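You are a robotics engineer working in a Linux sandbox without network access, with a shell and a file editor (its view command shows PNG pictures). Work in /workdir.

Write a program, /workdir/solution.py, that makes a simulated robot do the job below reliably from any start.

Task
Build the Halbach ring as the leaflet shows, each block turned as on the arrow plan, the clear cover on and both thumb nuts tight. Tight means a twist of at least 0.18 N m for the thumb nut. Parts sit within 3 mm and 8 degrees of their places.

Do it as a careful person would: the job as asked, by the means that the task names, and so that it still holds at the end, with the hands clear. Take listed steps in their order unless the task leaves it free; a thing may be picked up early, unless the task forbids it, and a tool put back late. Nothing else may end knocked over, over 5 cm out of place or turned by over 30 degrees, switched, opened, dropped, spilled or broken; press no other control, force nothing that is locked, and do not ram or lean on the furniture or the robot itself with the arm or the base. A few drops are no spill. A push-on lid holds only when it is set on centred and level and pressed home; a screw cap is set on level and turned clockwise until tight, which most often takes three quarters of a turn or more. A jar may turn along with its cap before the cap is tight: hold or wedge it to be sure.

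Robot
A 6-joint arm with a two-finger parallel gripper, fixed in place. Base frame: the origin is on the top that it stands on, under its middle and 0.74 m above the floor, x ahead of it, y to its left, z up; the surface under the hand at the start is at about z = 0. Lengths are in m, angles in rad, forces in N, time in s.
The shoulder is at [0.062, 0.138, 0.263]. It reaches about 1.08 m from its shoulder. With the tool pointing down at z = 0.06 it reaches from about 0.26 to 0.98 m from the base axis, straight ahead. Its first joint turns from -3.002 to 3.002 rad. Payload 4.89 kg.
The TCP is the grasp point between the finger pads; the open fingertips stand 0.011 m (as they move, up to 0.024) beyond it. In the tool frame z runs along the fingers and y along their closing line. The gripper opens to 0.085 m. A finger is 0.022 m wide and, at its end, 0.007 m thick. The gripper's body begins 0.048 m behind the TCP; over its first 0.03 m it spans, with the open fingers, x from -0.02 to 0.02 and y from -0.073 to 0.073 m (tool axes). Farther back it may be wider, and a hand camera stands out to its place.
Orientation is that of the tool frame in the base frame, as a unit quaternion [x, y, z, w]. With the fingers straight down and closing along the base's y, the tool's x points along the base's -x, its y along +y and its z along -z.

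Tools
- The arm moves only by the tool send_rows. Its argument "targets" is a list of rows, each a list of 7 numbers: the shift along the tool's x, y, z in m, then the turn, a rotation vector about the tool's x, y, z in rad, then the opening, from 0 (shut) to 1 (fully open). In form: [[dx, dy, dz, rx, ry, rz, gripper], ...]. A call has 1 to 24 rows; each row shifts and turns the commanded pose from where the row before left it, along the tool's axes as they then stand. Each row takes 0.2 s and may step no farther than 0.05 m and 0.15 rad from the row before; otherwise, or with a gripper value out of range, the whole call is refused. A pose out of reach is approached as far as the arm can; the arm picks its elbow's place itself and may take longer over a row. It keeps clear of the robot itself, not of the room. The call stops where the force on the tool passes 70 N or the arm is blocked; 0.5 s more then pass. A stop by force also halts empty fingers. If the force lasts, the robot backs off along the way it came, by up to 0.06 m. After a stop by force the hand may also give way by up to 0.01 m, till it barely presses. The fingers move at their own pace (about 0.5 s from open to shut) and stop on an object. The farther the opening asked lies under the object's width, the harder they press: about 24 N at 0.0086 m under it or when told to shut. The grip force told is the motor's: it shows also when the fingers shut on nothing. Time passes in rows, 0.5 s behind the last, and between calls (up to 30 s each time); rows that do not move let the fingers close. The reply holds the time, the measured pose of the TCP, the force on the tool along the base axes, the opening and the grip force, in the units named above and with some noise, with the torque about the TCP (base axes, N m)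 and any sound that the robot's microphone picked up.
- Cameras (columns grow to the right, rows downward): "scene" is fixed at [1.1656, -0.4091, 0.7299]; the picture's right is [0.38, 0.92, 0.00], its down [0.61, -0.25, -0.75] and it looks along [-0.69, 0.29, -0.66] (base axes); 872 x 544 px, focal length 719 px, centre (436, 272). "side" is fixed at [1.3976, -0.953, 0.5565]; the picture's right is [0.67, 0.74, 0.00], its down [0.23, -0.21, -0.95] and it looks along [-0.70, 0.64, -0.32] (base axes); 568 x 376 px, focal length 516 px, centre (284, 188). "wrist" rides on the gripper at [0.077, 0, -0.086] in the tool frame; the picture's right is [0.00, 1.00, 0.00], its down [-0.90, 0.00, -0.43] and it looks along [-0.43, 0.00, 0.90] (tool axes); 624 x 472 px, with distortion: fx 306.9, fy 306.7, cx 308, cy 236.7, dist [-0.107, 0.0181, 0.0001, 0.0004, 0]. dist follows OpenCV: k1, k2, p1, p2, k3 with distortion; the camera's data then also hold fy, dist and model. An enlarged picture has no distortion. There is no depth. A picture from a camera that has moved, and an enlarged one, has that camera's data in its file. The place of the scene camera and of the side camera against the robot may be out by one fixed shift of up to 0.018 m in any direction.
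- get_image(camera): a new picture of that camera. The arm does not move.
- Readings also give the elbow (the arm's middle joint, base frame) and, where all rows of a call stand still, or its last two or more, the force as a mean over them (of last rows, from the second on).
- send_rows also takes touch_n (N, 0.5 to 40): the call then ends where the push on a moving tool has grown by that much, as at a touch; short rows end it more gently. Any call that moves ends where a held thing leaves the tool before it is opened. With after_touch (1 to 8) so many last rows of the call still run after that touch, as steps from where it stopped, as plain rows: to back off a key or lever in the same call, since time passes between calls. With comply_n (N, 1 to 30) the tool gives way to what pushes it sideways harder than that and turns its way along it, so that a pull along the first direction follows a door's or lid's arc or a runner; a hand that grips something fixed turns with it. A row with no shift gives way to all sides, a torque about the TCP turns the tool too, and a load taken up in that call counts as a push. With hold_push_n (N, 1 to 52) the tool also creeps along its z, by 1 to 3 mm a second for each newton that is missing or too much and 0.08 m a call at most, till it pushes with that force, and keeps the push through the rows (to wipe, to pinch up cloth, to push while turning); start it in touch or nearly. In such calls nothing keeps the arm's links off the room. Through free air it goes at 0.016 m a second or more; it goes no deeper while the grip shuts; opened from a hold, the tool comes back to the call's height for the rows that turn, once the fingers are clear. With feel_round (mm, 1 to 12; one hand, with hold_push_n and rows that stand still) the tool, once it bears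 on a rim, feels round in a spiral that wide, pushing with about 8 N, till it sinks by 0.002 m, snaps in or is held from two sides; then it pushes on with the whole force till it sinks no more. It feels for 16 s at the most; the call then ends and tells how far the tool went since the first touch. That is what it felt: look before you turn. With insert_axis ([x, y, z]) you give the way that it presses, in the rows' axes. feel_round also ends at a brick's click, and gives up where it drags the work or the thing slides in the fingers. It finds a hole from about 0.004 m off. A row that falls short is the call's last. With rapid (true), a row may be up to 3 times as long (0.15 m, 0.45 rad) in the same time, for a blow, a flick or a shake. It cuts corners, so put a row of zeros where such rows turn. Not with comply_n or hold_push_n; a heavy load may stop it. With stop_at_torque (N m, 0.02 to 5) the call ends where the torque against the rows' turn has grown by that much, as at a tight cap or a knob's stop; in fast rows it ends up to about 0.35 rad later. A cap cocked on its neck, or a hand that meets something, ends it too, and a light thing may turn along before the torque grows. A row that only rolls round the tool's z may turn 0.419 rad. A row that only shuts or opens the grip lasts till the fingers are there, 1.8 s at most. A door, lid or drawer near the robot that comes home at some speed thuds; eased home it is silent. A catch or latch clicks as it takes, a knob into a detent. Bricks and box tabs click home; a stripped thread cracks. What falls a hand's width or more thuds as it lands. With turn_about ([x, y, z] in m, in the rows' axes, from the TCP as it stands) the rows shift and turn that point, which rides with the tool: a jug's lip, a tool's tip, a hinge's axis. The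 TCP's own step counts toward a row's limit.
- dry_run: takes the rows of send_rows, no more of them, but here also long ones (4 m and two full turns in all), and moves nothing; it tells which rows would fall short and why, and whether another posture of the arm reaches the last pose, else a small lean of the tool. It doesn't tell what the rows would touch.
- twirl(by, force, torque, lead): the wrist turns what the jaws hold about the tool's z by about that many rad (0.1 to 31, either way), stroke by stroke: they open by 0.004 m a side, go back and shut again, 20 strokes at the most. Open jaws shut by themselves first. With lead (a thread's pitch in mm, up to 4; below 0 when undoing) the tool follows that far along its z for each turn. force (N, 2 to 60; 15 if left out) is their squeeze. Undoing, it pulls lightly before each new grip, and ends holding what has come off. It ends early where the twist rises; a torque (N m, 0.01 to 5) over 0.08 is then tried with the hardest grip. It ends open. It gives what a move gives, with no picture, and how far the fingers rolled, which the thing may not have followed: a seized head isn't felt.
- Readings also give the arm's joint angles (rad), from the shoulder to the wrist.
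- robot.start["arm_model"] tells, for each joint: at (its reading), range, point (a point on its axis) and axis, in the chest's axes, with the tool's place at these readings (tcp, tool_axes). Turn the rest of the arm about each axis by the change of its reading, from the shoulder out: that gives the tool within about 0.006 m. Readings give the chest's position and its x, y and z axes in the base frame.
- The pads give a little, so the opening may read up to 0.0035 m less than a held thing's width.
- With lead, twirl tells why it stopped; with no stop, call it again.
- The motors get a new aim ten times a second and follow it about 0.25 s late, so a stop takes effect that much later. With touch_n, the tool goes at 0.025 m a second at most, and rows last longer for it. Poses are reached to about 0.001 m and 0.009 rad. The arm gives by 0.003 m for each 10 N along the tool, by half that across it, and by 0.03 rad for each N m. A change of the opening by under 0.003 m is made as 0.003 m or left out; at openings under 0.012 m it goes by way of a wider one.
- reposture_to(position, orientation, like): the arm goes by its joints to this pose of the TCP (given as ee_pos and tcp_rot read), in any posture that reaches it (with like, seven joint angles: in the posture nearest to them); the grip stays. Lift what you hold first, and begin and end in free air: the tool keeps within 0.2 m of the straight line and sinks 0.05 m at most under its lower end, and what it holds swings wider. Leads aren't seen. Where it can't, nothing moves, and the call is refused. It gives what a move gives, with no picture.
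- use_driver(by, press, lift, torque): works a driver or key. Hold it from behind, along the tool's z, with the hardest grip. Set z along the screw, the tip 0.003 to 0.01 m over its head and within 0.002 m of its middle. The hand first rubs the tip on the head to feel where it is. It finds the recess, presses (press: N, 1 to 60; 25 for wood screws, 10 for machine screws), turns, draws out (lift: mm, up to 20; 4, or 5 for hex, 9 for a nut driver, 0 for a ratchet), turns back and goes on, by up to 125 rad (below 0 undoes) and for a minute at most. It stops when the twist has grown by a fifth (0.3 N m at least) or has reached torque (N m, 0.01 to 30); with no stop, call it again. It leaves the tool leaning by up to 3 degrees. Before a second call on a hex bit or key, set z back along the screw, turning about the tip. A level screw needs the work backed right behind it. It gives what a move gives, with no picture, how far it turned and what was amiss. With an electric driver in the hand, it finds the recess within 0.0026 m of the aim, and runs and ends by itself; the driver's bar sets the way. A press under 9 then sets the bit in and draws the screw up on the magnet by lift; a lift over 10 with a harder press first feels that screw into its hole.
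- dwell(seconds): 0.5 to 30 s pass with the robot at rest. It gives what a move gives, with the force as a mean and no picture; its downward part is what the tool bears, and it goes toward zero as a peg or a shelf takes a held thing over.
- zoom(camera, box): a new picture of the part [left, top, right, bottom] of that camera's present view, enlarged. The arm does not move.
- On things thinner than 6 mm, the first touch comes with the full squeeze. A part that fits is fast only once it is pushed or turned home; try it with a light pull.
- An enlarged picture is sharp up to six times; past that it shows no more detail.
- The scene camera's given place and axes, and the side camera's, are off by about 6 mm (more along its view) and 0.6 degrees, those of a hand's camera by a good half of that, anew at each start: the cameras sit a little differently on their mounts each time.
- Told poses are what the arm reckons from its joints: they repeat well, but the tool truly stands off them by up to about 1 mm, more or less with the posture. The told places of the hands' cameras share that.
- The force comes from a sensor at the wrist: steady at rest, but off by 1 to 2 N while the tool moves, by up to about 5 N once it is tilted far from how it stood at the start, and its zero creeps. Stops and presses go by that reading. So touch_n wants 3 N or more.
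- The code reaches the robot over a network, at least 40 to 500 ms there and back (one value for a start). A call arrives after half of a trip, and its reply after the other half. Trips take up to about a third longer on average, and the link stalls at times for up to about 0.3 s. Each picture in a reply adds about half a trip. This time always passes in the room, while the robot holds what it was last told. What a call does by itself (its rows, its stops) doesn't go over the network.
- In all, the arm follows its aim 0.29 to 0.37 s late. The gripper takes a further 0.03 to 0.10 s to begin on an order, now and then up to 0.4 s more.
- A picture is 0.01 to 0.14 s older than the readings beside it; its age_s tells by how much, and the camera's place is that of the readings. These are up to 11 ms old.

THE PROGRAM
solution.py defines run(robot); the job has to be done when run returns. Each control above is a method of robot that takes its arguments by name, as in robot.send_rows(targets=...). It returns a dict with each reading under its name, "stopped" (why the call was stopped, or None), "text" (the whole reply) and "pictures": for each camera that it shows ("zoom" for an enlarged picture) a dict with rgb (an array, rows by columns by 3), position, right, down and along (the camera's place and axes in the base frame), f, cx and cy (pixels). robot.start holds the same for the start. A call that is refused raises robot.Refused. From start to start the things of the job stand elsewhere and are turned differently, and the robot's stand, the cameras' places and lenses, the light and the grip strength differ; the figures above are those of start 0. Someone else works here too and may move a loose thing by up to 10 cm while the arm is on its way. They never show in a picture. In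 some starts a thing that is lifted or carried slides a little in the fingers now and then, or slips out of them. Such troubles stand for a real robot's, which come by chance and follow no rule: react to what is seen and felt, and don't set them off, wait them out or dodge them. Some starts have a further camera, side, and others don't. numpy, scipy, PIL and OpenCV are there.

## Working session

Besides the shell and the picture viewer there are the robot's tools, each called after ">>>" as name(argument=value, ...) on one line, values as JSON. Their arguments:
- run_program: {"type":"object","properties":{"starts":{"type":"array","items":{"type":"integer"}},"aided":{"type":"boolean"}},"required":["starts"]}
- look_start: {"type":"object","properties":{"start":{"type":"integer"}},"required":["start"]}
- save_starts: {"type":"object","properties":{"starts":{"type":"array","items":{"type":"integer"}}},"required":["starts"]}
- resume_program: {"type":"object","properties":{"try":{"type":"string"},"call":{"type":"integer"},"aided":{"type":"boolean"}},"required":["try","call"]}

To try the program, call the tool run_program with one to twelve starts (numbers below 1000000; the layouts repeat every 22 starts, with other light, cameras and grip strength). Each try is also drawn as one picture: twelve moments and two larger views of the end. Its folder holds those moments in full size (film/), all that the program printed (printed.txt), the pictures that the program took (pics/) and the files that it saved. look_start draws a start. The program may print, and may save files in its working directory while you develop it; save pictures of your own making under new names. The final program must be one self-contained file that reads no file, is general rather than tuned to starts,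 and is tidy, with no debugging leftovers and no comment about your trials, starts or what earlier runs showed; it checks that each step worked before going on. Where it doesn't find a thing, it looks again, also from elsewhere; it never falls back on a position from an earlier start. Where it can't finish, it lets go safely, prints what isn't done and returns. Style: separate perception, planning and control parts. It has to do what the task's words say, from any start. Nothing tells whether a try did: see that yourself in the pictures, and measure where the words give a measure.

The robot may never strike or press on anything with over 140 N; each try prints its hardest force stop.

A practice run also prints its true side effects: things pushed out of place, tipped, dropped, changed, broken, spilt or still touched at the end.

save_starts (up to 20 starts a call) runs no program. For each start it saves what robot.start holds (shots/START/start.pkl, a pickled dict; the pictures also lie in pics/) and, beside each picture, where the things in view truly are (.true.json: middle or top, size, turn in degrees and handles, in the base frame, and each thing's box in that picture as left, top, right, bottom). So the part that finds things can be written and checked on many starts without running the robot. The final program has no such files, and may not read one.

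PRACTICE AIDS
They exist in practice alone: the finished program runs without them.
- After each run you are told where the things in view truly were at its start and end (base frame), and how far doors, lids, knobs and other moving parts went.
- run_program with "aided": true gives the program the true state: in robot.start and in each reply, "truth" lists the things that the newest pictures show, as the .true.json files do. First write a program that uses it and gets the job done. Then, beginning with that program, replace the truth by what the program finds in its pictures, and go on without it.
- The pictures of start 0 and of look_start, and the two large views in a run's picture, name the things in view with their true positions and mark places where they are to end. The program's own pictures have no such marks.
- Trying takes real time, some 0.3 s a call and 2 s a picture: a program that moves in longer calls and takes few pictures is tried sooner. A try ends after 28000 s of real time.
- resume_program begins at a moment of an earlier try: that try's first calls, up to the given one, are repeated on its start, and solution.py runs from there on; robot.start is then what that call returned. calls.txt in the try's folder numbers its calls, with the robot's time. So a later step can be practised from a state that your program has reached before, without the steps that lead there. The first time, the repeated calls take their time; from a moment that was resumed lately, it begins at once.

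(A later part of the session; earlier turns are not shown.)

```bash
cd /workdir; cat src/b_see.py | head -420
```

```text
# ======================================================================================
# Perception
# ======================================================================================

def ramp(values, zero, one):
    return np.clip((values - zero) / (one - zero), 0, 1)


class View:
    """A picture without distortion, its camera's pose, and layers that rate each pixel's colour."""

    def __init__(self, picture, camera, gains=1.0, tool=None):
        self.picture = picture
        self.tool = tool
        self.rgb = (np.asarray(picture["rgb"]) * gains).astype(np.float32)
        self.focal = float(picture["f"])
        self.middle = np.array([picture["cx"], picture["cy"]]) - 0.5
        self.size = np.array(self.rgb.shape[1::-1])
        self.camera = camera

    @property
    def eye(self):
        return self.camera[:3, 3]

    def local(self, points):
        return (points - self.eye) @ self.camera[:3, :3]

    def project(self, points):
        local = self.local(points)
        return local[..., :2] / np.maximum(local[..., 2:], 1e-3) * self.focal + self.middle

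    def shows(self, points, border=0):
        pixels = self.project(points)
        return ((pixels >= border) & (pixels <= self.size - 1 - border)).all(-1)

    def scale(self, point):
        """Pixels per metre at a point."""
        return self.focal / max(self.local(point)[2], 1e-3)

    def on_level(self, pixels, z):
        """Where the pixels' rays meet the level z."""
        flat = (np.asarray(pixels, float) - self.middle) / self.focal
        rays = np.concatenate([flat, np.ones_like(flat[..., :1])], -1) @ self.camera[:3, :3].T
        return self.eye + rays * ((z - self.eye[2]) / np.minimum(rays[..., 2], -1e-3))[..., None]

    def read(self, layer, points, outside=0.0):
        pixels = np.rint(self.project(points))
        inside = np.clip(pixels, 0, self.size - 1)
        index = inside.astype(int)
        return np.where((inside == pixels).all(-1), layer[index[..., 1], index[..., 0]], outside)

    def behind(self, balls):
        """A test for points that lie, in the picture, within the outline of any of the balls."""
        mask = np.zeros(self.rgb.shape[:2], np.uint8)
        for ball in balls:
            if self.local(ball[:3])[2] > 1.5 * ball[3]:
                cv2.circle(mask, np.rint(self.project(ball[:3])).astype(int).tolist(), int(ball[3] * self.scale(ball[:3])) + 1, 1, -1)
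        return lambda points: self.read(mask, points) > 0

    @cached_property
    def smooth(self):
        return cv2.GaussianBlur(self.rgb, (0, 0), 0.7)

    @cached_property
    def logs(self):
        return np.moveaxis(np.log(cv2.GaussianBlur(self.rgb, (0, 0), 0.5) + 6), -1, 0)

    @cached_property
    def red(self):
        r, g, b = self.logs
        return ramp(r - g, 0.08, 0.22) * ramp(b - g, -0.4, -0.25)

    @cached_property
    def blue(self):
        r, g, b = self.logs
        return ramp(b - r, 0.17, 0.32) * ramp(b - g, 0.07, 0.18)

    @cached_property
    def painted(self):
        return np.maximum(self.red, self.blue)

    @cached_property
    def unpainted(self):
        return 1 - self.painted

    @cached_property
    def yellow(self):
        r, g, b = self.logs
        return ramp(g - b, 0.3, 0.55) * ramp(r - g, -0.2, -0.05)

    @cached_property
    def dark(self):
        return ramp(self.logs[1] - np.percentile(self.logs[1, ::4, ::4], 70), -0.2, -0.8)

    @cached_property
    def pale(self):
        return (1 - self.dark) * ramp(np.ptp(self.logs, axis=0), 0.55, 0.3)

    @cached_property
    def tint(self):
        r, g, b = self.logs
        return cv2.GaussianBlur(b - 0.75 * g - 0.25 * r, (0, 0), 1.2)


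def told_camera(picture):
    left, _, right = np.linalg.svd(np.column_stack([picture["right"], picture["down"], picture["along"]]))
    return frame(*(left @ right).T, picture["position"])


def blobs(mask, least=12):
    """The pixels of each connected patch of a mask."""
    count, labels, stats, _ = cv2.connectedComponentsWithStats(mask.astype(np.uint8))
    for label in range(1, count):
        left, top, width, height, area = stats[label]
        if area >= least:
            yield np.argwhere(labels[top:top + height, left:left + width] == label)[:, ::-1] + (left, top)


def climb(rate, pose, steps, axes=np.eye(3), halvings=3):
    """Moves a pose uphill on a rating, in ever finer steps; returns the rating and the pose."""
    changes = grid(*[(0, -step, step) if step else (0,) for step in steps])
    best = 0.0
    for halving in range(halvings):
        for _ in range(8):
            poses = nudged(pose, changes / 2 ** halving, axes)
            ratings = rate(poses)
            choice = ratings.argmax()
            best, pose = ratings[choice], poses[choice]
            if choice == 0:
                break
    return best, pose


def best_climb(rate, poses, steps, tries=3, axes=np.eye(3)):
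    """Climbs from the best few of the poses."""
    if len(poses) == 0:
        return 0.0, None
    poses = np.asarray(poses)
    starts = poses[np.argsort(-rate(poses))[:tries]]
    return max((climb(rate, start, steps, axes) for start in starts), key=lambda found: found[0])


# ---- Edge models: rows of a point, the edge's direction there and the normal of its face ----

def loop_edges(corners, normal, per_side=1):
    """Edge samples round a closed line; without a normal, each sample faces outward."""
    corners = np.asarray(corners, float)
    sides = np.roll(corners, -1, 0) - corners
    shares = (np.arange(per_side) + 1) / (per_side + 1)
    points = (corners[:, None] + shares[:, None] * sides[:, None]).reshape(-1, 3)
    along = np.repeat(unit(sides), per_side, 0)
    normals = np.cross(along, Z) if normal is None else np.broadcast_to(normal, points.shape)
    return np.stack([points, along, normals], 1)


def turned_rows(rows, pose):
    """Model rows (a point, then directions) taken through a pose."""
    out = rows @ pose[:3, :3].T
    out[:, 0] += pose[:3, 3]
    return out


def base_edges(open_pockets):
    return np.concatenate([
        loop_edges(circle((0, 0), RING_RADIUS, RING_TOP, 64), Z),
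        loop_edges(circle((0, 0), RING_BORE, RING_TOP, 16), Z),
        loop_edges(rectangle(STRIPE_MIDDLE, STRIPE_HALF, PLATE_TOP), Z, 14),
        loop_edges(rectangle(PLATE_MIDDLE, PLATE_HALF, PLATE_TOP), Z, 14),
        *[loop_edges(rectangle(POCKETS[index], POCKET_HALF, RING_TOP), Z, 4) for index in open_pockets]])


def block_faces():
    """Frame and half sizes of each face of a block, the top first."""
    for turn in (0 * X, np.pi * X, np.pi / 2 * X, -np.pi / 2 * X, np.pi / 2 * Y, -np.pi / 2 * Y):
        face = rigid(turn=turn)
        half = BLOCK_HALF @ abs(face[:3, :3])
        yield face @ level(z=half[2]), half[:2]


def block_edges():
    sides = [turned_rows(loop_edges(rectangle((0, 0), half), Z, 7), face) for face, half in block_faces()]
    return np.concatenate(sides + [loop_edges(np.c_[ARROW, np.full(len(ARROW), BLOCK_HALF[2])], Z, 4)])


def nut_edges():
    end = np.concatenate([
        loop_edges(circle((0, 0), NUT_RADIUS - 0.0002, NUT_HALF, 40), Z),
        loop_edges(circle((0, 0), NUT_RADIUS - 0.0002, NUT_HALF, 40), None),
        loop_edges(circle((0, 0), NUT_BORE, NUT_HALF, 20), Z)])
    return np.concatenate([end, turned_rows(end, rigid(turn=np.pi * X))])


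def cover_edges():
    outline = cover_outline(96)[0]
    return np.concatenate([
        loop_edges(outline, None),
        loop_edges(outline[::-1] + COVER_THICK * Z, None),
        loop_edges(circle((0, 0), HUB_RADIUS, HUB_TOP, 32), Z),
        loop_edges(circle((0, 0), HUB_BORE, HUB_TOP, 24), Z),
        *[loop_edges(circle(post, COVER_HOLE, COVER_THICK, 12)[::-1], None) for post in POSTS],
        *[loop_edges(circle(post, COVER_HOLE, 0.0, 12), None) for post in POSTS]])


EDGES = {"block": block_edges(), "nut": nut_edges(), "cover": cover_edges()}


def nearest_edges(view, pixels, normals, reach):
    """How far along its normal a clear edge lies from each pixel; NaN where there is none."""
    offsets = np.arange(-np.ceil(reach) - 1, np.ceil(reach) + 1.1, 0.5)
    lines = pixels[:, None] + offsets[:, None] * normals[:, None]
    along = normals[:, None, ::-1] * (1, -1)
    profile = sum(cv2.remap(view.smooth, (lines + side * along).astype(np.float32), None, cv2.INTER_CUBIC)
                  for side in (-1.5, 0, 1.5)) / 3
    slope = np.linalg.norm(profile[:, 2:] - profile[:, :-2], axis=2)
    before, here, after = slope[:, :-2], slope[:, 1:-1], slope[:, 2:]
    offsets = offsets[2:-2]
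    peaks = (here >= before) & (here > after) & (here > 2.0) & (here > 1.5 * np.percentile(slope, 20, axis=1)[:, None])
    rating = peaks * np.sqrt(here) * np.exp(-(offsets / reach) ** 2)
    pick = np.arange(len(pixels)), rating.argmax(1)
    fine = 0.25 * (before - after)[pick] / np.minimum((before - 2 * here + after)[pick], -1e-6)
    return np.where(rating[pick] > 0, offsets[pick[1]] + fine, np.nan)


def fit_edges(view, edges, pose, spread, reach, axes=np.eye(3), hidden=None):
    """Lays an edge model on the picture; returns the pose and the share of edges that were met.

    `spread` tells how far each shift and turn along the axes is expected to go, and `reach`
    how far from the model the first search looks.
    """
    spread = np.maximum(spread, 1e-7)
    total = np.zeros(6)
    scale = view.scale(pose[:3, 3])
    finest = max(1.5, 0.0004 * scale)
    share = 0.0
    for search in np.geomspace(max(reach * scale, finest), finest, 4)[[0, 0, 1, 2, 3, 3]]:
        rows = turned_rows(edges, pose)
        used = (unit(view.eye - rows[:, 0]) * rows[:, 2]).sum(1) > 0.05
        used &= view.shows(rows[:, 0], search + 3)
        if hidden is not None:
            used &= ~hidden(rows[:, 0])
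        if used.sum() < 15:
            return pose, 0.0
        pixels = view.project(rows[used, 0])
        normals = unit(view.project(rows[used, 0] + 1e-4 * rows[used, 1]) - pixels)[:, ::-1] * (1, -1)
        offsets = nearest_edges(view, pixels, normals, search)
        met = ~np.isnan(offsets)
        points, normals = rows[used, 0][met], normals[met]
        moved = [view.project(points + 1e-5 * axis) for axis in axes.T]
        moved += [view.project(points + 1e-5 * np.cross(axis, points - pose[:3, 3])) for axis in axes.T]
        slopes = np.stack([((there - pixels[met]) * normals).sum(1) / 1e-5 for there in moved], 1)
        change = np.zeros(6)
        for width in search / np.array([1, 2, 3, 4, 4, 4]):
            weights = 1 / (width ** 2 + (offsets[met] - slopes @ change) ** 2) / 4
            normal_matrix = (slopes.T * weights) @ slopes + np.diag(spread ** -2)
            change = np.linalg.solve(normal_matrix, slopes.T @ (weights * offsets[met]) - total / spread ** 2)
        total += change
        pose = nudged(pose, change, axes)
        share = (abs(offsets[met] - slopes @ change) < finest / 2).sum() / len(offsets)
    return pose, share


# ---- The base and the two boards: flat prints, matched by their colours ----

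def on_face(points):
    return carry(board_face(np.eye(4)), points)


BASE_PRINT = [
    ("yellow", patch(STRIPE_MIDDLE, STRIPE_HALF, PLATE_TOP, (16, 4))),
    ("dark", np.r_[circle((0, 0), 0.076, RING_TOP), circle((0, 0), 0.030, RING_TOP, 16)]),
    ("pale", np.r_[grid((-0.106, 0.106), np.linspace(-0.104, 0.082, 12), [PLATE_TOP]),
                   grid((-0.09, -0.075, 0.075, 0.09), (-0.078, -0.066, 0.066, 0.08), [PLATE_TOP])])]
PLAN_PRINT = [
    ("yellow", on_face(patch(PLAN_STRIPE_MIDDLE, PLAN_STRIPE_HALF, 0.0, (20, 4)))),
    ("dark", on_face(np.r_[circle(PLAN_DISC, 0.028), circle(PLAN_DISC, 0.045)])),
    ("painted", on_face(np.concatenate([
        grid((-0.019, 0.019), (-0.019, 0.019), [0]) + (*PLAN_DISC, 0) + spot
        for spot in PLAN_SQUARE_RADIUS * unit(np.c_[POCKETS, np.zeros(8)])]))),
    ("pale", on_face(np.r_[circle(PLAN_DISC, 0.016, count=16), circle(PLAN_DISC, 0.124, count=40)]))]
LEAFLET_STRIPES = np.array([np.linspace((*left, 0), (*right, 0), 8) for left, right in (
    ((-0.187, 0.168), (-0.102, 0.154)), ((-0.188, 0.034), (-0.103, 0.021)),
    ((-0.054, 0.047), (0.033, 0.032)), ((0.083, 0.017), (0.183, 0.017)))])
LEAFLET_PRINT = [
    ("yellow", on_face(LEAFLET_STRIPES.reshape(-1, 3))),
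    ("dark", on_face(np.concatenate([circle(middle, radius, count=14) for radius in (0.014, 0.028)
                                     for middle in ((-0.135, 0.199), (-0.001, 0.078), (0.133, 0.069))]))),
    ("pale", on_face(np.r_[grid((-0.205, -0.072, -0.064, 0.062, 0.205), np.linspace(0.01, 0.25, 12), [0]),
                           grid(np.linspace(0.03, 0.2, 8), (0.278, 0.297), [0])]))]


def rate_print(view, colours, poses):
    shares = [view.read(getattr(view, layer), carry(poses, points)).mean(-1) for layer, points in colours]
    return np.prod(shares, axis=0) ** (1 / len(shares))


def stripe_guesses(view, offset, half_length):
    """Level poses that put the point `offset` of a thing on a yellow stripe in the picture."""
    guesses = []
    for pixels in blobs(cv2.morphologyEx(view.yellow, cv2.MORPH_CLOSE, np.ones((3, 3))) > 0.5):
        points = view.on_level(pixels, offset[2])[:, :2]
        middle = points.mean(0)
        axes = np.linalg.eigh(np.cov(points.T))[1]
        width, length = np.ptp(points @ axes, axis=0)
        if 0.06 < length < 2.6 * half_length and width < min(0.08, length / 2):
            slack = max(half_length - length / 2, 0) + 0.01
            for slide, side in itertools.product(np.arange(-slack, slack, 0.007), (1, -1)):
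                along = side * axes[:, 1]
                stripe = level(*(middle + slide * along), 0, np.arctan2(along[1], along[0]))
                guesses.append(stripe @ level(-offset[0], -offset[1]))
    return guesses


def find_print(view, colours, guesses, tries=3):
    return best_climb(lambda poses: rate_print(view, colours, poses), guesses, (0.005, 0.005, 0, 0, 0, 0.03), tries)


def find_plan(view):
    return find_print(view, PLAN_PRINT, stripe_guesses(view, on_face(np.array([[*PLAN_STRIPE_MIDDLE, 0]]))[0],
                                                       PLAN_STRIPE_HALF[0]))


def find_leaflet(view):
    """Tries each yellow patch in the picture as one of the stripes drawn on the leaflet."""
    patches = sorted(blobs(cv2.morphologyEx(view.yellow, cv2.MORPH_CLOSE, np.ones((3, 3))) > 0.4, 8), key=len)[-16:]
    yaws = np.arange(72) * np.pi / 36
    guesses = [level(*view.on_level(pixels.mean(0), stripe[2])[:2], 0, yaws) @ level(-stripe[0], -stripe[1])
               for pixels in patches for stripe in on_face(LEAFLET_STRIPES.mean(1))]
    guesses = np.reshape(guesses, (-1, 4, 4))
    facing = ((view.eye - guesses[:, :3, 3]) * board_face(guesses)[:, :3, 2]).sum(1) > 0
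    return find_print(view, LEAFLET_PRINT, guesses[facing], tries=6)


def find_base(view, boards):
    guesses = stripe_guesses(view, (*STRIPE_MIDDLE, PLATE_TOP), STRIPE_HALF[0])
    return find_print(view, BASE_PRINT, [pose for pose in guesses if not behind_board(view, boards, pose[:3, 3])])


def grey_gains(view, base):
    """Colour gains under which the base's plate and ring come out grey."""
    points = carry(base, np.concatenate([points for layer, points in BASE_PRINT if layer != "yellow"]))
    colours = np.stack([view.read(view.smooth[..., channel], points) for channel in range(3)], 1)
    colours = colours[(colours.min(1) > 25) & (colours.max(1) < 245)]
    return np.median(colours[:, 1:2] / colours, axis=0) if len(colours) > 10 else np.ones(3)


def behind_board(view, boards, point, margin=0.0):
    """Whether a point lies on a board's face, or the line of sight to it goes through one."""
    for board, half in boards:
        eye, end = carry(inverse(board_face(board)), np.array([view.eye, point]))
        if abs(end[2]) < margin and abs(end[0]) < half + margin:
            return True
        if eye[2] * end[2] < 0:
            hit = eye + (end - eye) * eye[2] / (eye[2] - end[2])
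            if abs(hit[0]) < half + margin and hit[1] < BOARD_LENGTH + margin:
                return True
    return False


def read_plan(view, plan):
    """The arrow's direction in each pocket, and how plainly the least plain one shows."""
    half = grid((0.008, 0.016), (-0.019, -0.016, 0.016, 0.019), [0])
    quarters = np.arange(4) * np.pi / 2
    directions, plainness = [], []
    for spot in PLAN_DISC + PLAN_SQUARE_RADIUS * unit(POCKETS):
        halves = carry(board_face(plan) @ level(*spot, 0, quarters), half)
        rating = view.read(view.red, halves).mean(1) * np.roll(view.read(view.blue, halves).mean(1), 2)
        directions.append(quarters[rating.argmax()])
        plainness.append(np.diff(np.sort(rating))[-1])
    return np.array(directions), min(plainness)


def calibrate(sightings, mount, base):
    """The hand camera's true pose on the tool, from the base as seen with the tool in several poses.

    Each sighting holds the tool's pose and the base's pose in the camera's frame.
    """
    marks = np.r_[circle((0, 0), RING_RADIUS, RING_TOP, 8), rectangle(STRIPE_MIDDLE, STRIPE_HALF, PLATE_TOP)]

    def bearings(pose):
        points = carry(pose, marks)
        return (points[:, :2] / points[:, 2:]).ravel()

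    def solution(values):
        return nudged(mount, values[:6]), nudged(base, [*values[6:8], 0, 0, 0, values[8]])

    def misfit(values):
        new_mount, new_base = solution(values)
        misses = [bearings(inverse(tool @ new_mount) @ new_base) - bearings(seen) for tool, seen in sightings]
        return np.r_[np.concatenate(misses) / 0.002, values[:3] / 0.005, values[3:6] / 0.008]

    result = least_squares(misfit, np.zeros(9), loss="soft_l1", x_scale=0.001)
    return (*solution(result.x), 0.002 * np.median(abs(result.fun[:-6])))


# ---- Blocks and nuts: solids, matched by the colours of their skin ----

@dataclass
class Solid:
    """Skin samples (point and normal, area, colour layer) and the ways in which a part can rest."""
    rows: np.ndarray
    areas: np.ndarray
    colours: np.ndarray
    layers: tuple
    mask: str
    rests: list


def block_solid():
    rows, areas, colours = [], [], []
    for index, (face, half) in enumerate(block_faces()):
        points = carry(face, patch((0, 0), half, 0.0, (10, 10) if index == 0 else (6, 6)))
        arrow = [index == 0 and cv2.pointPolygonTest(ARROW.astype(np.float32), tuple(point[:2]), False) > 0
                 for point in points]
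        rows.append(np.stack([points, np.broadcast_to(face[:3, 2], points.shape)], 1))
        areas.append(np.full(len(points), 4 * half.prod() / len(points)))
        colours.append(np.where(arrow, 2, points[:, 0] < 0))
    rests = [level(z=np.linalg.norm(face[:3, 3]), yaw=np.arange(24) * np.pi / 12) @ rigid(turn=-turn_of(face))
             for face, _ in block_faces()]
    return Solid(*map(np.concatenate, (rows, areas, colours)), ("red", "blue", "unpainted"), "painted", rests)
```

```bash
cd /workdir; sed -n 421,620p src/b_see.py
```

```text
def nut_solid():
    rim = np.concatenate([circle((0, 0), NUT_RADIUS, z, 20) for z in NUT_HALF * np.array([-0.8, -0.3, 0.3, 0.8])])
    end = np.concatenate([circle((0, 0), radius, NUT_HALF, count) for radius, count in ((0.006, 12), (0.0095, 18), (0.012, 24))])
    points = np.r_[rim, end, -end]
    normals = np.r_[unit(rim * (1, 1, 0)), np.tile(Z, (len(end), 1)), np.tile(-Z, (len(end), 1))]
    areas = np.r_[np.full(len(rim), 4 * np.pi * NUT_RADIUS * NUT_HALF / len(rim)),
                  np.full(2 * len(end), np.pi * NUT_RADIUS ** 2 / len(end))]
    rests = [level(z=[NUT_HALF]), level(z=NUT_RADIUS, yaw=np.arange(12) * np.pi / 12) @ rigid(turn=np.pi / 2 * X)]
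    return Solid(np.stack([points, normals], 1), areas, np.zeros(len(points), int), ("yellow",), "yellow", rests)


SOLIDS = {"block": block_solid(), "nut": nut_solid()}


def rate_skin(view, solid, poses, hidden=None):
    """For each pose: the area in pixels that has the right colour, and the area that shows."""
    points = carry(poses, solid.rows[:, 0])
    sight = view.eye - points
    facing = (solid.rows[:, 1] @ np.swapaxes(poses[..., :3, :3], -1, -2) * sight).sum(-1)
    areas = solid.areas * np.maximum(facing, 0) * view.focal ** 2 / np.maximum(view.local(points)[..., 2], 1e-3) ** 3
    if hidden is not None:
        areas = areas * ~hidden(points)
    right = sum((areas[..., solid.colours == index] * view.read(getattr(view, layer), points[..., solid.colours == index, :])).sum(-1)
                for index, layer in enumerate(solid.layers))
    return right, areas.sum(-1)


def skin_rating(view, solid, hidden=None):
    """A rating that grows with the area a pose explains and falls with the area it gets wrong."""
    def rate(poses):
        right, shown = rate_skin(view, solid, poses, hidden)
        return 2 * right - shown
    return rate


def wipe(mask, view, points):
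    """Clears the outline of a set of points from a mask."""
    if (view.local(points)[:, 2] > 0.01).all():
        outline = cv2.convexHull(view.project(points).astype(np.float32))
        cv2.fillConvexPoly(mask, np.rint(outline).astype(np.int32), 0)


def outline_of(part):
    return carry(part.pose, 1.15 * EDGES[part.kind][:, 0])


def match_solid(view, kind, pixel, base):
    """The resting pose that explains the colours round a pixel best, and the share that it gets right."""
    solid = SOLIDS[kind]

    def buried(points):
        return points[..., 2] < ground_height(base, points) - 0.001

    def share_of(pose):
        right, shown = rate_skin(view, solid, pose, buried)
        return right / max(shown, 1e-6)

    rate = skin_rating(view, solid, buried)
    highest = ground_height(base, view.on_level(pixel, 0.03) + grid((-0.02, 0.02), (-0.02, 0.02), [0])).max()
    floors = [height for height in (0, PLATE_TOP, RING_TOP) if height <= highest]
    offsets = level(*grid((-0.004, 0, 0.004), (-0.004, 0, 0.004)).T)
    found = []
    for (index, rest), floor in itertools.product(enumerate(solid.rests), floors):
        spot = view.on_level(pixel, floor + rest[0, 2, 3])
        poses = (level(*spot[:2], floor) @ offsets[:, None] @ rest).reshape(-1, 4, 4)
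        rating, pose = best_climb(rate, poses, (0.002, 0.002, 0, 0, 0, 0.1 * (len(rest) > 1)), tries=1)
        found.append((rating * (1.0 if index == 0 else 0.85), pose))
        if kind == "block" and index == highest == 0 and share_of(pose) > 0.9:
            break
    pose = max(found, key=lambda match: match[0])[1]
    return pose, share_of(pose)


def find_solids(view, kind, base, boards, built, within):
    """All loose blocks or nuts that show; `within` tells whether a place is worth a look."""
    mask = (getattr(view, SOLIDS[kind].mask) > 0.5).astype(np.uint8)
    for part in built:
        if part.kind == kind:
            wipe(mask, view, outline_of(part))
    if kind == "nut" and base is not None:
        wipe(mask, view, carry(base, rectangle(STRIPE_MIDDLE, np.add(STRIPE_HALF, 0.003), PLATE_TOP)))
    parts = []
    for pixels in sorted(blobs(cv2.morphologyEx(mask, cv2.MORPH_CLOSE, np.ones((5, 5)))), key=len, reverse=True):
        spot = view.on_level(pixels.mean(0), 0.012)
        size = 0.02 * view.scale(spot)
        too_big = len(pixels) > 12 * size ** 2 or kind == "nut" and np.linalg.norm(np.ptp(pixels, axis=0)) > 5 * size
        if too_big or not within(spot) or behind_board(view, boards, spot, 0.01):
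            continue
        blob = np.zeros(mask.shape, np.float32)
        blob[pixels[:, 1], pixels[:, 0]] = 1
        for _ in range(3):
            if (blob * mask).sum() < 0.35 * size ** 2:
                break
            pixel = cv2.minMaxLoc(cv2.GaussianBlur(blob * mask, (0, 0), 0.4 * size))[3]
            pose, share = match_solid(view, kind, pixel, base)
            part = Part(kind, pose, np.linalg.norm(pose[:3, 3] - view.eye))
            wipe(mask, view, outline_of(part))
            crowded = view.read(blob * mask, circle(pose[:2, 3], 0.024, pose[2, 3])).mean()
            if share > 0.62 and crowded < (0.1 if kind == "nut" else 0.5):
                parts.append(part)
    return parts


# ---- The cover: a faint blue tint inside its outline ----

def rate_rim(view, inner, outer):
    """Share of the pairs of points where the inner one is a little bluer and about as bright."""
    tint, light = (np.nan_to_num(view.read(layer, inner, np.nan) - view.read(layer, outer, np.nan))
                   for layer in (view.tint, view.logs[1]))
    return (ramp(tint, 0.01, 0.04) * ramp(tint, 0.22, 0.14) * ramp(light, -0.6, -0.35)).mean(-1)


def rate_cover(view, poses, band):
    points, outward = cover_outline()
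    points = points + COVER_THICK / 2 * Z
    return rate_rim(view, carry(poses, points - band * outward), carry(poses, points + band * outward))


def find_cover(view, base, boards, within):
    """The cover, where it lies level on the table or on the base, or None."""
    stride = max(4, int(0.012 * view.focal / view.eye[2]))
    spots = view.on_level(grid(*[np.arange(0, size, stride) for size in view.size]), COVER_THICK)
    spots = spots[within(spots)]
    rating = rate_rim(view, *(spots[:, None] + circle((0, 0), radius, count=16) for radius in (0.06, 0.115)))
    found = []
    while len(found) < 6 and len(rating) and rating.max() > 0.25:
        spot = spots[rating.argmax()]
        rating[np.linalg.norm(spots - spot, axis=1) < 0.06] = 0
        if behind_board(view, boards, spot):
            continue
        near_base = base is not None and np.linalg.norm(spot[:2] - base[:2, 3]) < 0.16
        for height in (0.0, POST_TOP) if near_base else (0.0,):
            middle = view.on_level(view.project(spot), height)
            x, y, yaw = grid(*[np.arange(-2, 3) * 0.012] * 2, np.arange(12) * np.pi / 12).T
            pose = best_climb(lambda poses: rate_cover(view, poses, 0.012), level(middle[0] + x, middle[1] + y, height, yaw),
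                              (0.005, 0.005, 0, 0, 0, 0.08), tries=1)[1]
            band = max(0.003, 2.5 / view.scale(middle))
            found.append(climb(lambda poses: rate_cover(view, poses, band), pose, (0.003, 0.003, 0, 0, 0, 0.04)))
    rating, pose = max(found, key=lambda match: match[0], default=(0.0, None))
    return Part("cover", pose, np.linalg.norm(pose[:3, 3] - view.eye)) if rating > 0.55 else None


# ---- Close measurements ----

ON_TABLE = (0.003, 0.003, 0.0002, 0.002, 0.002, 0.1)
ANYHOW = (0.003, 0.003, 0.003, 0.1, 0.1, 0.1)
IN_HAND = {"block": (0.003, 0.0005, 0.003, 0.01, 0.1, 0.02), "nut": (0.003, 0.0005, 0.003, 0.01, 0.05, 0.0),
           "cover": (0.003, 0.0005, 0.003, 0.02, 0.1, 0.1)}


def edges_of(kind, base):
    """A part's edge model, and a test for those of its points that are sunk into the base."""
    return EDGES[kind], lambda points: points[..., 2] < ground_height(base, points) - 0.001


def measure_loose(view, part, base):
    """A closer fit of a part that was found in the picture, and the share of its edges that were met."""
    edges, buried = edges_of(part.kind, base)
    pose, share = fit_edges(view, edges, part.pose, ON_TABLE, 0.002, hidden=buried)
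    if share < 0.55:
        free_pose, free_share = fit_edges(view, edges, part.pose, ANYHOW, 0.004, hidden=buried)
        if free_share > share + 0.15:
            pose, share = free_pose, free_share
    return Part(part.kind, pose, part.range), share


def measure_held(view, held, hidden):
    """Where a part sits in the tool's frame, and the share of its edges that were met."""
    axes = view.tool[:3, :3]
    expected = view.tool @ held.pose
    is_cover = held.kind == "cover"

    def fit(pose):
        return fit_edges(view, EDGES[held.kind], pose, IN_HAND[held.kind], 0.0015, axes, hidden if is_cover else None)

    fits = [fit(expected)]
    if fits[0][1] < 0.7:
        shifts = np.arange(-3, 4) * 0.003
        turns = np.arange(-3, 4) * 0.1
        rate = (lambda poses: rate_cover(view, poses, 0.0025)) if is_cover else skin_rating(view, SOLIDS[held.kind])
        poses = nudged(expected, grid(shifts, [0], shifts, [0], turns, turns[1:-1] / 2 if is_cover else [0]), axes)
        for start in (expected, *poses[np.argsort(-rate(poses))[:3]]):
            fits.append(fit(climb(rate, start, (0.002, 0, 0.002, 0, 0.05, 0.02 * is_cover), axes)[1]))
    pose, share = max(fits, key=lambda found: found[1])
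    return inverse(view.tool) @ pose, share


def measure_seated(view, kind, seat, base, hidden):
    """How far a part stands off its seat and is turned against it, and whether it shows there at all."""
    edges, buried = edges_of(kind, base)
    spread = (0.001, 0.001, 0.003, 0.03, 0.03, 0.03 * (kind != "nut"))
    pose, share = fit_edges(view, edges, seat, spread, 0.002, hidden=lambda points: buried(points) | hidden(points))
    if kind == "cover":
        return pose, share > 0.3 and rate_cover(view, pose, 0.003) > 0.35
    solid = SOLIDS[kind]
    right, shown = rate_skin(view, solid, pose, lambda points: carry(inverse(pose), points)[..., 2] < HANDLING[kind].top - 1e-4)
    return pose, share > 0.3 and right > 0.75 * shown
```

```bash
cd /workdir; cat src/c_plan.py
```

```text
# ======================================================================================
# Planning
# ======================================================================================

# The arm: where its first axis stands, its link lengths, and how far its last joint may roll.
ARM_AXIS, SHOULDER_HEIGHT = np.array([0.06, 0.0]), 0.263
UPPER_ARM, FOREARM, WRIST_SIDE, WRIST_LINK, TOOL_LENGTH = 0.425, 0.392, 0.134, 0.100, 0.242
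ROLL_LIMIT, FULL_GAP = 2.92, 0.085
POLE, POLE_RADIUS = np.array([-0.085, -0.175]), 0.03
DOWN = frame(X, -Y, -Z, np.zeros(3))
STANDOFF, CRUISE_HEIGHT, SURVEY_HEIGHT = 0.075, 0.105, 0.31


@dataclass
class Handling:
    """How a kind of part is taken and fitted."""
    width: float        # between the pads
    top: float          # over the part's own origin
    depth: float        # of the fingertips under the top
    play: float         # by which the open fingers are wider
    yaws: np.ndarray    # of the grips that suit it
    hover: float        # over the seat, while both are measured
    entry: float        # over the seat, where it first meets the base
    home: float         # over the seat, at most, when it has gone in
    lean: float         # of the tool at the seat, at most


HANDLING = {
    "block": Handling(2 * BLOCK_HALF[0], BLOCK_HALF[2], 0.012, 0.014, np.arange(4) * np.pi / 2, 0.056, 0.016, 0.004, 0.3),
    "nut": Handling(2 * NUT_RADIUS, NUT_HALF, 0.0115, 0.014, np.arange(16) * np.pi / 8, 0.03, 0.007, 0.0063, 0.1),
    "cover": Handling(2 * HUB_RADIUS, HUB_TOP, 0.0185, 0.018, np.arange(12) * np.pi / 6, 0.03, 0.012, 0.003, 0.25)}
RELEASE_PLAY = 0.009
HULLS = {
    "block": grid(*[(-half, 0, half) for half in BLOCK_HALF]),
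    "nut": np.concatenate([circle((0, 0), NUT_RADIUS, z, 8) for z in (-NUT_HALF, NUT_HALF)]),
    "cover": np.concatenate([cover_outline(32)[0] * share for share in (1, 0.7, 0.35)])}


def tip_reach(gap):
    """How far the fingertips stand beyond the tool's centre point."""
    return 0.024 - 0.013 * (gap / FULL_GAP) ** 2


def hand_balls(gap):
    """Balls (x, y, z, radius) that enclose the gripper and its camera, in the tool's frame."""
    tip = tip_reach(gap)
    finger = [(x, gap / 2 + 0.0035, tip - back, 0.004) for x in (-0.0075, 0, 0.0075) for back in (0.0035, 0.012, 0.021)]
    finger += [(0, gap / 2 + 0.006, tip - 0.032, 0.012), (0, gap / 2 + 0.014, tip - 0.05, 0.016),
               (0, gap / 4 + 0.032, -0.048, 0.019), (0, 0.05, -0.072, 0.021)]
    body = [(0, 0, z, 0.046) for z in (-0.095, -0.13, -0.165, -0.2)]
    body += [(0.081, 0, -0.098, 0.028), (0.055, 0, -0.115, 0.02), (-0.05, 0, -0.112, 0.032)]
    return np.r_[finger, np.multiply(finger, (1, -1, 1, 1)), body]


@dataclass
class Posture:
    """The arm for each of a stack of tool poses; `ease` is how far it keeps from its own body and its limits."""
    ease: np.ndarray
    roll: np.ndarray
    balls: np.ndarray


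def posture(tools):
    along = tools[..., :3, 2]
    wrist = tools[..., :3, 3] - TOOL_LENGTH * along
    flat = wrist[..., :2] - ARM_AXIS
    swing = np.arctan2(flat[..., 1], flat[..., 0]) - np.arcsin(np.minimum(WRIST_SIDE / np.linalg.norm(flat, axis=-1), 1))
    out = np.stack([np.cos(swing), np.sin(swing), np.zeros_like(swing)], -1)
    left = np.cross(Z, out)
    link = unit(np.cross(along, left))
    corner = wrist - WRIST_LINK * link
    fore_end = corner - WRIST_SIDE * left
    shoulder = np.r_[ARM_AXIS, SHOULDER_HEIGHT]
    radius, height = ((fore_end - shoulder) * out).sum(-1), fore_end[..., 2] - SHOULDER_HEIGHT
    stretch = np.hypot(radius, height)
    rise = np.arctan2(height, radius) + np.arccos(np.clip(
        (UPPER_ARM ** 2 + stretch ** 2 - FOREARM ** 2) / (2 * UPPER_ARM * stretch), -1, 1))
    elbow = shoulder + UPPER_ARM * (np.cos(rise)[..., None] * out + np.sin(rise)[..., None] * Z)
    roll = np.arctan2((np.cross(tools[..., :3, 0], link) * along).sum(-1), -(tools[..., :3, 0] * link).sum(-1))
    limbs = [(wrist, corner, 3, 0.055), (corner + 0.02 * left, fore_end - 0.01 * left, 4, 0.055),
             (fore_end, elbow, 9, 0.052), (elbow, elbow + WRIST_SIDE * left, 3, 0.066),
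             (shoulder + WRIST_SIDE * left, elbow + WRIST_SIDE * left, 7, 0.06)]
    balls = np.stack([np.concatenate([start + share * (end - start), np.full_like(start[..., :1], size)], -1)
                      for start, end, count, size in limbs for share in np.linspace(0, 1, count)], -2)
    from_pole = (np.linalg.norm(balls[..., :2] - POLE, axis=-1) - balls[..., 3]).min(-1) - POLE_RADIUS
    ease = np.min([from_pole, radius - 0.07, stretch - 0.153, 0.81 - stretch], axis=0)
    possible = (abs(swing) < 2.8) & (abs(roll) < ROLL_LIMIT) & (along[..., 2] < -0.45)
    return Posture(np.where(possible, ease, -1.0), roll, balls)


@dataclass
class Prism:
    """An obstacle: a box whose upright edges are rounded, kept at a distance by a margin."""
    pose: np.ndarray
    half: tuple
    rounding: float = 0.0
    margin: float = 0.002

    def distance(self, points):
        beyond = abs((points - self.pose[:3, 3]) @ self.pose[:3, :3]) - self.half
        sides = beyond[..., :2] + self.rounding
        side = np.linalg.norm(np.maximum(sides, 0), axis=-1) + np.minimum(sides.max(-1), 0) - self.rounding
        top = beyond[..., 2]
        return np.hypot(np.maximum(side, 0), np.maximum(top, 0)) + np.minimum(np.maximum(side, top), 0) - self.margin


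def cylinder(pose, radius, bottom, top):
    return Prism(pose @ level(z=(bottom + top) / 2), (radius, radius, (top - bottom) / 2), radius)


STAND = [Prism(level(0.015, -0.042, 0.085), (0.135, 0.173, 0.017), margin=0.004),
         cylinder(level(*ARM_AXIS), 0.085, 0, 0.34), cylinder(level(*POLE), POLE_RADIUS + 0.01, 0, 1.2)]


def part_prisms(part):
    if part.kind == "block":
        return [Prism(part.pose, BLOCK_HALF)]
    if part.kind == "nut":
        return [cylinder(part.pose, NUT_RADIUS, -NUT_HALF, NUT_HALF)]
    sheet = part.pose @ level(z=COVER_THICK / 2)
    return [cylinder(part.pose, COVER_RADIUS, 0, COVER_THICK), cylinder(part.pose, HUB_RADIUS, 0, HUB_TOP),
            Prism(sheet, (POSTS[1, 0] + COVER_EAR, 0.045, COVER_THICK / 2), 0.03)]


class World:
    """What is known of the bench: the base, the boards, the loose parts and the parts built in."""

    def __init__(self):
        self.base = None
        self.boards = {}
        self.arrows = None
        self.loose = []
        self.done = set()
        self.known_ground = []
        self.failures = []

    def board_list(self):
        return [(pose, {"plan": PLAN_HALF, "leaflet": LEAFLET_HALF}[name]) for name, pose in self.boards.items()]

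    def seat(self, kind, index=0):
        """Where a part is to end."""
        if kind == "block":
            return self.base @ level(*POCKETS[index], PLATE_TOP + BLOCK_HALF[2], self.arrows[index])
        if kind == "nut":
            return self.base @ level(*POSTS[index], POST_TOP + COVER_THICK + NUT_HALF)
        return self.base @ level(z=POST_TOP)

    def open_seats(self, kind):
        """The indices and poses of the seats still to be filled, once for each turn that fits."""
        yaws = {"block": [0.0], "cover": [0.0, np.pi], "nut": np.arange(16) * np.pi / 8}[kind]
        ways = [(index, yaw) for index in self.missing(kind) for yaw in yaws]
        return [index for index, _ in ways], np.array([self.seat(kind, index) @ level(yaw=yaw) for index, yaw in ways])

    def built(self):
        return [Part(kind, self.seat(kind, index)) for kind, index in sorted(self.done)]

    def missing(self, kind):
        return [index for index in range(PART_COUNTS[kind]) if (kind, index) not in self.done]

    def doubt(self, part):
        """How often taking a part has failed at the place where this one was seen."""
        return sum(across(part.pose, pose) < 0.03 for pose in self.failures)

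    def has_lead(self, kind):
        return any(part.kind == kind and self.doubt(part) < 2 for part in self.loose)

    def on_base(self, part):
        return ground_height(self.base, carry(part.pose, HULLS[part.kind])).max() > 0

    def obstacles(self, ignore=None):
        prisms = []
        for board, half in self.board_list():
            prisms += [Prism(board_face(board) @ level(0, BOARD_LENGTH / 2, -0.07), (half, BOARD_LENGTH / 2, 0.07), margin=0.007),
                       Prism(board @ level(0, 0.32, 0.6), (0.45, 0.1, 0.6))]
        if self.base is not None:
            prisms += [Prism(self.base @ level(*PLATE_MIDDLE), (*PLATE_HALF, PLATE_TOP), margin=0.001),
                       Prism(self.base, (RING_RADIUS, RING_RADIUS, RING_TOP), RING_RADIUS, 0.001)]
            if ("cover", 0) not in self.done:
                prisms += [cylinder(self.base @ level(*post), POST_RADIUS, 0, STUD_TOP) for post in POSTS]
        for part in self.loose + self.built():
            if part is not ignore:
                prisms += part_prisms(part)
        return prisms

    def clearance(self, tools, gap, held=None, ignore=None):
        """The least distance to anything for each tool pose; below zero where the arm cannot be there."""
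        arm = posture(tools)
        balls = hand_balls(gap)
        if held is not None:
            balls = np.r_[balls, np.pad(carry(held.pose, HULLS[held.kind]), ((0, 0), (0, 1)))]
        points = carry(tools, balls[:, :3])
        least = np.minimum(arm.ease, 0.05)
        lowest = (points[..., 2] - balls[:, 3]).min(-1)
        least = np.where(lowest < 0.001, np.minimum(least, lowest - 0.001), least)
        for prism in STAND + self.obstacles(ignore):
            if prism.distance(tools[..., :3, 3]).min() < 0.3:
                least = np.minimum(least, (prism.distance(points) - balls[:, 3]).min(-1))
        for prism in self.obstacles()[:2 * len(self.boards)]:
            least = np.minimum(least, (prism.distance(arm.balls[..., :3]) - arm.balls[..., 3]).min(-1))
        return least

    def free_spots(self, kind, near, ignore=None):
        """Places on the table, among those where things have stood, with room all round for a part."""
        room = 0.125 if kind == "cover" else 0.055
        spots = grid(*[np.arange(-0.6, 0.6, 0.025)] * 2, [0.003]) + (*near[:2], 0)
        reach = np.linalg.norm(spots[:, :2] - ARM_AXIS, axis=1)
        spots = spots[(reach > 0.34) & (Delaunay(self.known_ground).find_simplex(spots[:, :2]) >= 0)]
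        tools = level(*spots.T) @ DOWN
        spots = spots[posture(tools @ level(yaw=-posture(tools).roll)).ease > 0.04]
        space = np.min([prism.distance(spots) for prism in self.obstacles(ignore)], axis=0)
        cost = np.linalg.norm(spots - near, axis=1) + 6 * np.maximum(room + 0.02 - space, 0)
        return [spots[index, :2] for index in np.argsort(cost) if space[index] > room - 0.012]


def lean_and_yaw(tool):
    """Splits a tool's orientation into a lean (a level rotation vector) and a turn about the vertical."""
    lean = unit(np.cross(-Z, tool[:3, 2])) * np.arccos(np.clip(-tool[2, 2], -1, 1))
    return lean, yaw_of(rigid(turn=-lean) @ tool)


def sweep(start, goal, extra_turn=0.0, bulge=0.0, step=0.022):
    """Tool poses from one pose to another, on a line or on a bow."""
    (lean, yaw), (end_lean, end_yaw) = lean_and_yaw(start), lean_and_yaw(goal)
    turn = wrapped(end_yaw - yaw) + extra_turn
    shift = goal[:3, 3] - start[:3, 3]
    length = max(np.linalg.norm(shift) + 1.6 * abs(bulge), 0.31 * np.hypot(turn, np.linalg.norm(end_lean - lean)), 1e-6)
    shares = np.linspace(0, 1, int(np.ceil(length / step)) + 1)[1:, None]
    tools = rigid(turn=lean + shares * (end_lean - lean)) @ level(yaw=yaw + shares[:, 0] * turn) @ DOWN
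    tools[:, :3, 3] = start[:3, 3] + shares * shift + bulge * np.sin(np.pi * shares) * unit(np.cross(Z, shift))
    return tools


def plan_route(world, start, goal, gap, held=None):
    """Legs of tool poses that lead clear of everything to the goal, or None."""
    def staged(tool, height, radius):
        flat = tool[:2, 3] - ARM_AXIS
        push = unit(flat) * max(radius - np.linalg.norm(flat), 0)
        return level(*push, max(height - tool[2, 3], 0)) @ tool

    ends = world.clearance(np.array([start, goal]), gap, held)
    lowest = max(min(start[2, 3], goal[2, 3]), CRUISE_HEIGHT)
    best_margin, best = -0.004, None
    for height, radius, bulge in sorted(itertools.product(
            (lowest, lowest + 0.025, lowest + 0.06, 0.22, SURVEY_HEIGHT + 0.02), (0, 0.36, 0.45), (0, 0.08, -0.08, 0.17, -0.17)),
            key=lambda way: max(way[0] - lowest, 0) + 0.2 * way[1] + 0.6 * abs(way[2])):
        first, last = staged(start, height, radius), staged(goal, height, radius)
        for extra_turn in (0, 2 * np.pi, -2 * np.pi):
            legs = [sweep(start, first), sweep(first, last, extra_turn, bulge), sweep(last, goal)]
            tools = np.concatenate([[start], *legs])
            if abs(np.diff(posture(tools).roll)).max() > 1:
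                continue
            from_ends = [np.linalg.norm(tools[:, :3, 3] - end[:3, 3], axis=1) for end in (start, goal)]
            needed = np.minimum(0.01, np.min([end - 0.001 + 0.1 * np.maximum(way - 0.04, 0) for end, way in zip(ends, from_ends)], axis=0))
            margin = (world.clearance(tools, gap, held) - needed).min()
            if margin >= 0:
                return legs
            if margin > best_margin:
                best_margin, best = margin, legs
    return best


def effort(start, tools):
    """A rough measure of the way from a tool pose to each of several."""
    roll = abs(posture(tools).roll - posture(start).roll)
    return np.maximum(np.linalg.norm(tools[..., :3, 3] - start[:3, 3], axis=-1), 0.3 * roll) + 0.02 * roll


def tightness(clearances):
    """The cost of passing close to things."""
    return 60 * np.maximum(0.015 - clearances, 0)


def plan_look(world, start, point, height, gap):
    """A tool pose at a height from which the hand camera has a point in the free part of its picture."""
    yaw, ahead, aside = grid(np.arange(16) * np.pi / 8, (0.0, 0.25), (0.0, 0.35, -0.35)).T
    drop = height + 0.086 - point[2]
    tools = level(*point[:2], height, yaw) @ level((0.33 + ahead) * drop - 0.077, aside * drop) @ DOWN
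    room = world.clearance(tools, gap)
    cost = effort(start, tools) + tightness(room) + 1.5 * (ahead + abs(aside))
    cost += 0.5 * (posture(tools).ease < 0.04)
    return tools[np.where(room > 0.004, cost, np.inf).argmin()] if room.max() > 0.004 else None


@dataclass
class Grasp:
    """A tool pose round a part; with `rest`, the part is only to be set down anew in that attitude."""
    tool: np.ndarray
    width: float
    gap: float
    rest: np.ndarray = None

    @property
    def hover(self):
        return self.tool @ level(z=-STANDOFF)


def approach_room(world, tools, gap, part):
    steps = tools[:, None] @ level(z=-np.array([0, 0.012, 0.025, 0.05, STANDOFF]))
    return world.clearance(steps, gap, ignore=part).min(1)


def rate_seatings(world, kind, grips, ignore=None):
    """For each open seat and each grip: the tool's pose at the seat and the cost of working there."""
    indices, seats = world.open_seats(kind)
    tools = seats[:, None] @ grips
    way = HANDLING[kind]
    room = world.clearance(raised(tools, 0.006), way.width + RELEASE_PLAY, ignore=ignore)
    cost = tightness(room) + np.where(room < 0, np.inf, 0)
    for part in world.loose:
        if part is not ignore and world.on_base(part):
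            cost[across(seats, part.pose) < (0.12 if kind == "cover" else 0.028)] = np.inf
    if kind == "nut":
        to_ring = unit(world.base[:2, 3] - tools[..., :2, 3])
        cost += 0.3 * posture(tools).roll - 0.4 * (tools[..., :2, 0] * to_ring).sum(-1)
    return indices, seats, tools, cost


def choose_seat(world, start, held):
    """The index and pose of the open seat that a held part reaches best, or None."""
    indices, seats, tools, cost = rate_seatings(world, held.kind, inverse(held.pose)[None])
    cost = (cost + 0.5 * effort(start, tools))[:, 0]
    return (indices[cost.argmin()], seats[cost.argmin()]) if np.isfinite(cost.min()) else None


def direct_grasps(world, start, part):
    """Grasps from straight above in which a part can go right to a seat, the best first."""
    if part.pose[2, 2] < np.cos(0.35):
        return []
    way = HANDLING[part.kind]
    grips = level(z=way.top - way.depth + tip_reach(way.width), yaw=way.yaws) @ DOWN
    tools = part.pose @ grips
    gap = way.width + way.play
    room = approach_room(world, tools, gap, part)
    _, _, ends, end_cost = rate_seatings(world, part.kind, grips, part)
    onward = 0.1 * abs(posture(ends).roll - posture(tools).roll) + end_cost
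    cost = effort(start, tools) + tightness(room) + onward.min(0)
    if part.kind == "cover":
        cost += 2 * abs(np.cos(way.yaws))
    return [Grasp(tools[index], way.width, gap) for index in np.argsort(cost) if room[index] > 0 and np.isfinite(cost[index])]


def pinches(part):
    """Closing lines across a part: the direction, the width and the points that the pads can bear on."""
    axes = part.pose[:3, :3].T
    if part.kind == "block":
        for index in np.flatnonzero(abs(axes[:, 2]) < 0.5):
            spans = [[0] if axis == index else np.linspace(-0.85, 0.85, 6) * BLOCK_HALF[axis] for axis in range(3)]
            for side in (1, -1):
                yield side * axes[index], 2 * BLOCK_HALF[index], carry(part.pose, grid(*spans))
        return
    way = HANDLING[part.kind]
    line = carry(part.pose, grid([0], [0], way.top - np.linspace(0.001, way.depth + 0.003, 12)))
    if tilt_of(part.pose) < 0.35:
        directions = circle((0, 0), 1, count=12) @ axes
    else:
        directions = np.outer((1, -1), unit(np.cross(axes[2], Z)))
    for direction in directions:
        yield direction, way.width, line


def leaning_grips(part):
    """Tool poses at any lean whose pads cover a good share of a part, with the width and that share."""
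    for closing, width, bearing in pinches(part):
        down = unit(closing * closing[2] - Z)
        upright = frame(np.cross(closing, down), closing, down, bearing.mean(0))
        x, z, lean = grid(np.arange(-3, 4) * 0.004, np.arange(-1, 4) * 0.003, np.arange(-5, 6) * 0.18).T
        tools = upright @ level(x, 0, z) @ rigid(turn=lean[:, None] * Y) @ level(z=-tip_reach(width))
        local = carry(inverse(tools), bearing)
        shares = ((abs(local[..., 0]) < 0.0105) & (local[..., 2] < tip_reach(width) - 0.001)).mean(1)
        shares -= 8 * abs(local[..., 0].mean(1))
        yield tools[shares > 0.3], width, shares[shares > 0.3]


def rest_poses(kind):
    """The attitudes in which a part may be set down, each with how little it is wanted."""
    if kind == "cover":
        return [(np.eye(4), 0)]
    upright = level(z=HANDLING[kind].top)
    if kind == "nut":
        return [(upright, 0), (upright @ DOWN, 0)]
    return [(upright, 0)] + [(rests[0], 5) for rests in SOLIDS[kind].rests[2:]]


def standing(part):
    """The pose of a part if it stands upright on the table."""
    return level(*part.pose[:2, 3], 0, yaw_of(part.pose)) @ rest_poses(part.kind)[0][0]


def shifting_grasps(world, start, part):
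    """Grasps by which a part that lies badly can be set down upright in the open, the best first."""
    options = []
    for tools, width, shares in leaning_grips(part):
        gap = width + 0.012
        balls = hand_balls(width)
        grips = inverse(part.pose) @ tools
        room = approach_room(world, tools, gap, part) if len(tools) else np.zeros(0)
        for rest, dislike in rest_poses(part.kind):
            ends = rest @ grips
            lowest = (carry(ends, balls[:, :3])[..., 2] - balls[:, 3]).min(1)
            cost = dislike + tightness(room) + 0.3 * effort(start, tools) - 2 * shares + 100 * np.maximum(0.004 - lowest, 0)
            cost += 0.5 * (tilt_of(tools) ** 2 + tilt_of(ends) ** 2) + 10 * np.maximum(0.04 - posture(tools).ease, 0)
            usable = np.flatnonzero((room > 0) & (lowest > 0.002) & (ends[:, 2, 2] < -0.55))
            kept = []
            for index in usable[np.argsort(cost[usable])]:
                if all(tools[index, :3, 2] @ tools[other, :3, 2] < 0.999 for other in kept):
                    kept.append(index)
                    options.append((cost[index], Grasp(tools[index], width, gap, rest)))
    return [grasp for _, grasp in sorted(options, key=lambda option: option[0])]


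def plan_set_down(world, start, held, rest, gap):
    """The tool pose that sets a held part down at a free place nearby, or None."""
    for spot in world.free_spots(held.kind, (start @ held.pose)[:3, 3])[:40]:
        tools = level(*spot, 0, np.arange(24) * np.pi / 12) @ rest @ inverse(held.pose)
        room = np.minimum(approach_room(world, tools, gap, None), world.clearance(raised(tools, STANDOFF), gap, held))
        room = np.minimum(room, world.clearance(raised(tools, 0.003), gap, held))
        room[posture(tools).ease < 0.04] = -1
        if room.max() > 0.004:
            return tools[np.where(room > 0.004, effort(start, tools) + tightness(room), np.inf).argmin()]
    return None


def plan_strokes(world, nut, roll):
    """The clear range of the wrist's roll over a nut, nearest to a roll: the tool's pose at its start, and its width."""
    way = HANDLING["nut"]
    grip = nut @ level(z=way.top - way.depth + tip_reach(way.width)) @ DOWN
    rolls = np.arange(-ROLL_LIMIT + 0.1, ROLL_LIMIT - 0.1, 0.1)
    tools = grip @ level(yaw=rolls - posture(grip).roll)
    clear = np.r_[False, world.clearance(tools, way.width + RELEASE_PLAY) > 0, False]
    ranges = np.flatnonzero(np.diff(clear)).reshape(-1, 2) - (0, 1)
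    if len(ranges) == 0:
        return None, 0.0
    first, last = min(ranges, key=lambda ends: abs(np.clip(roll, *rolls[ends]) - roll))
    return tools[first], rolls[last] - rolls[first]
```

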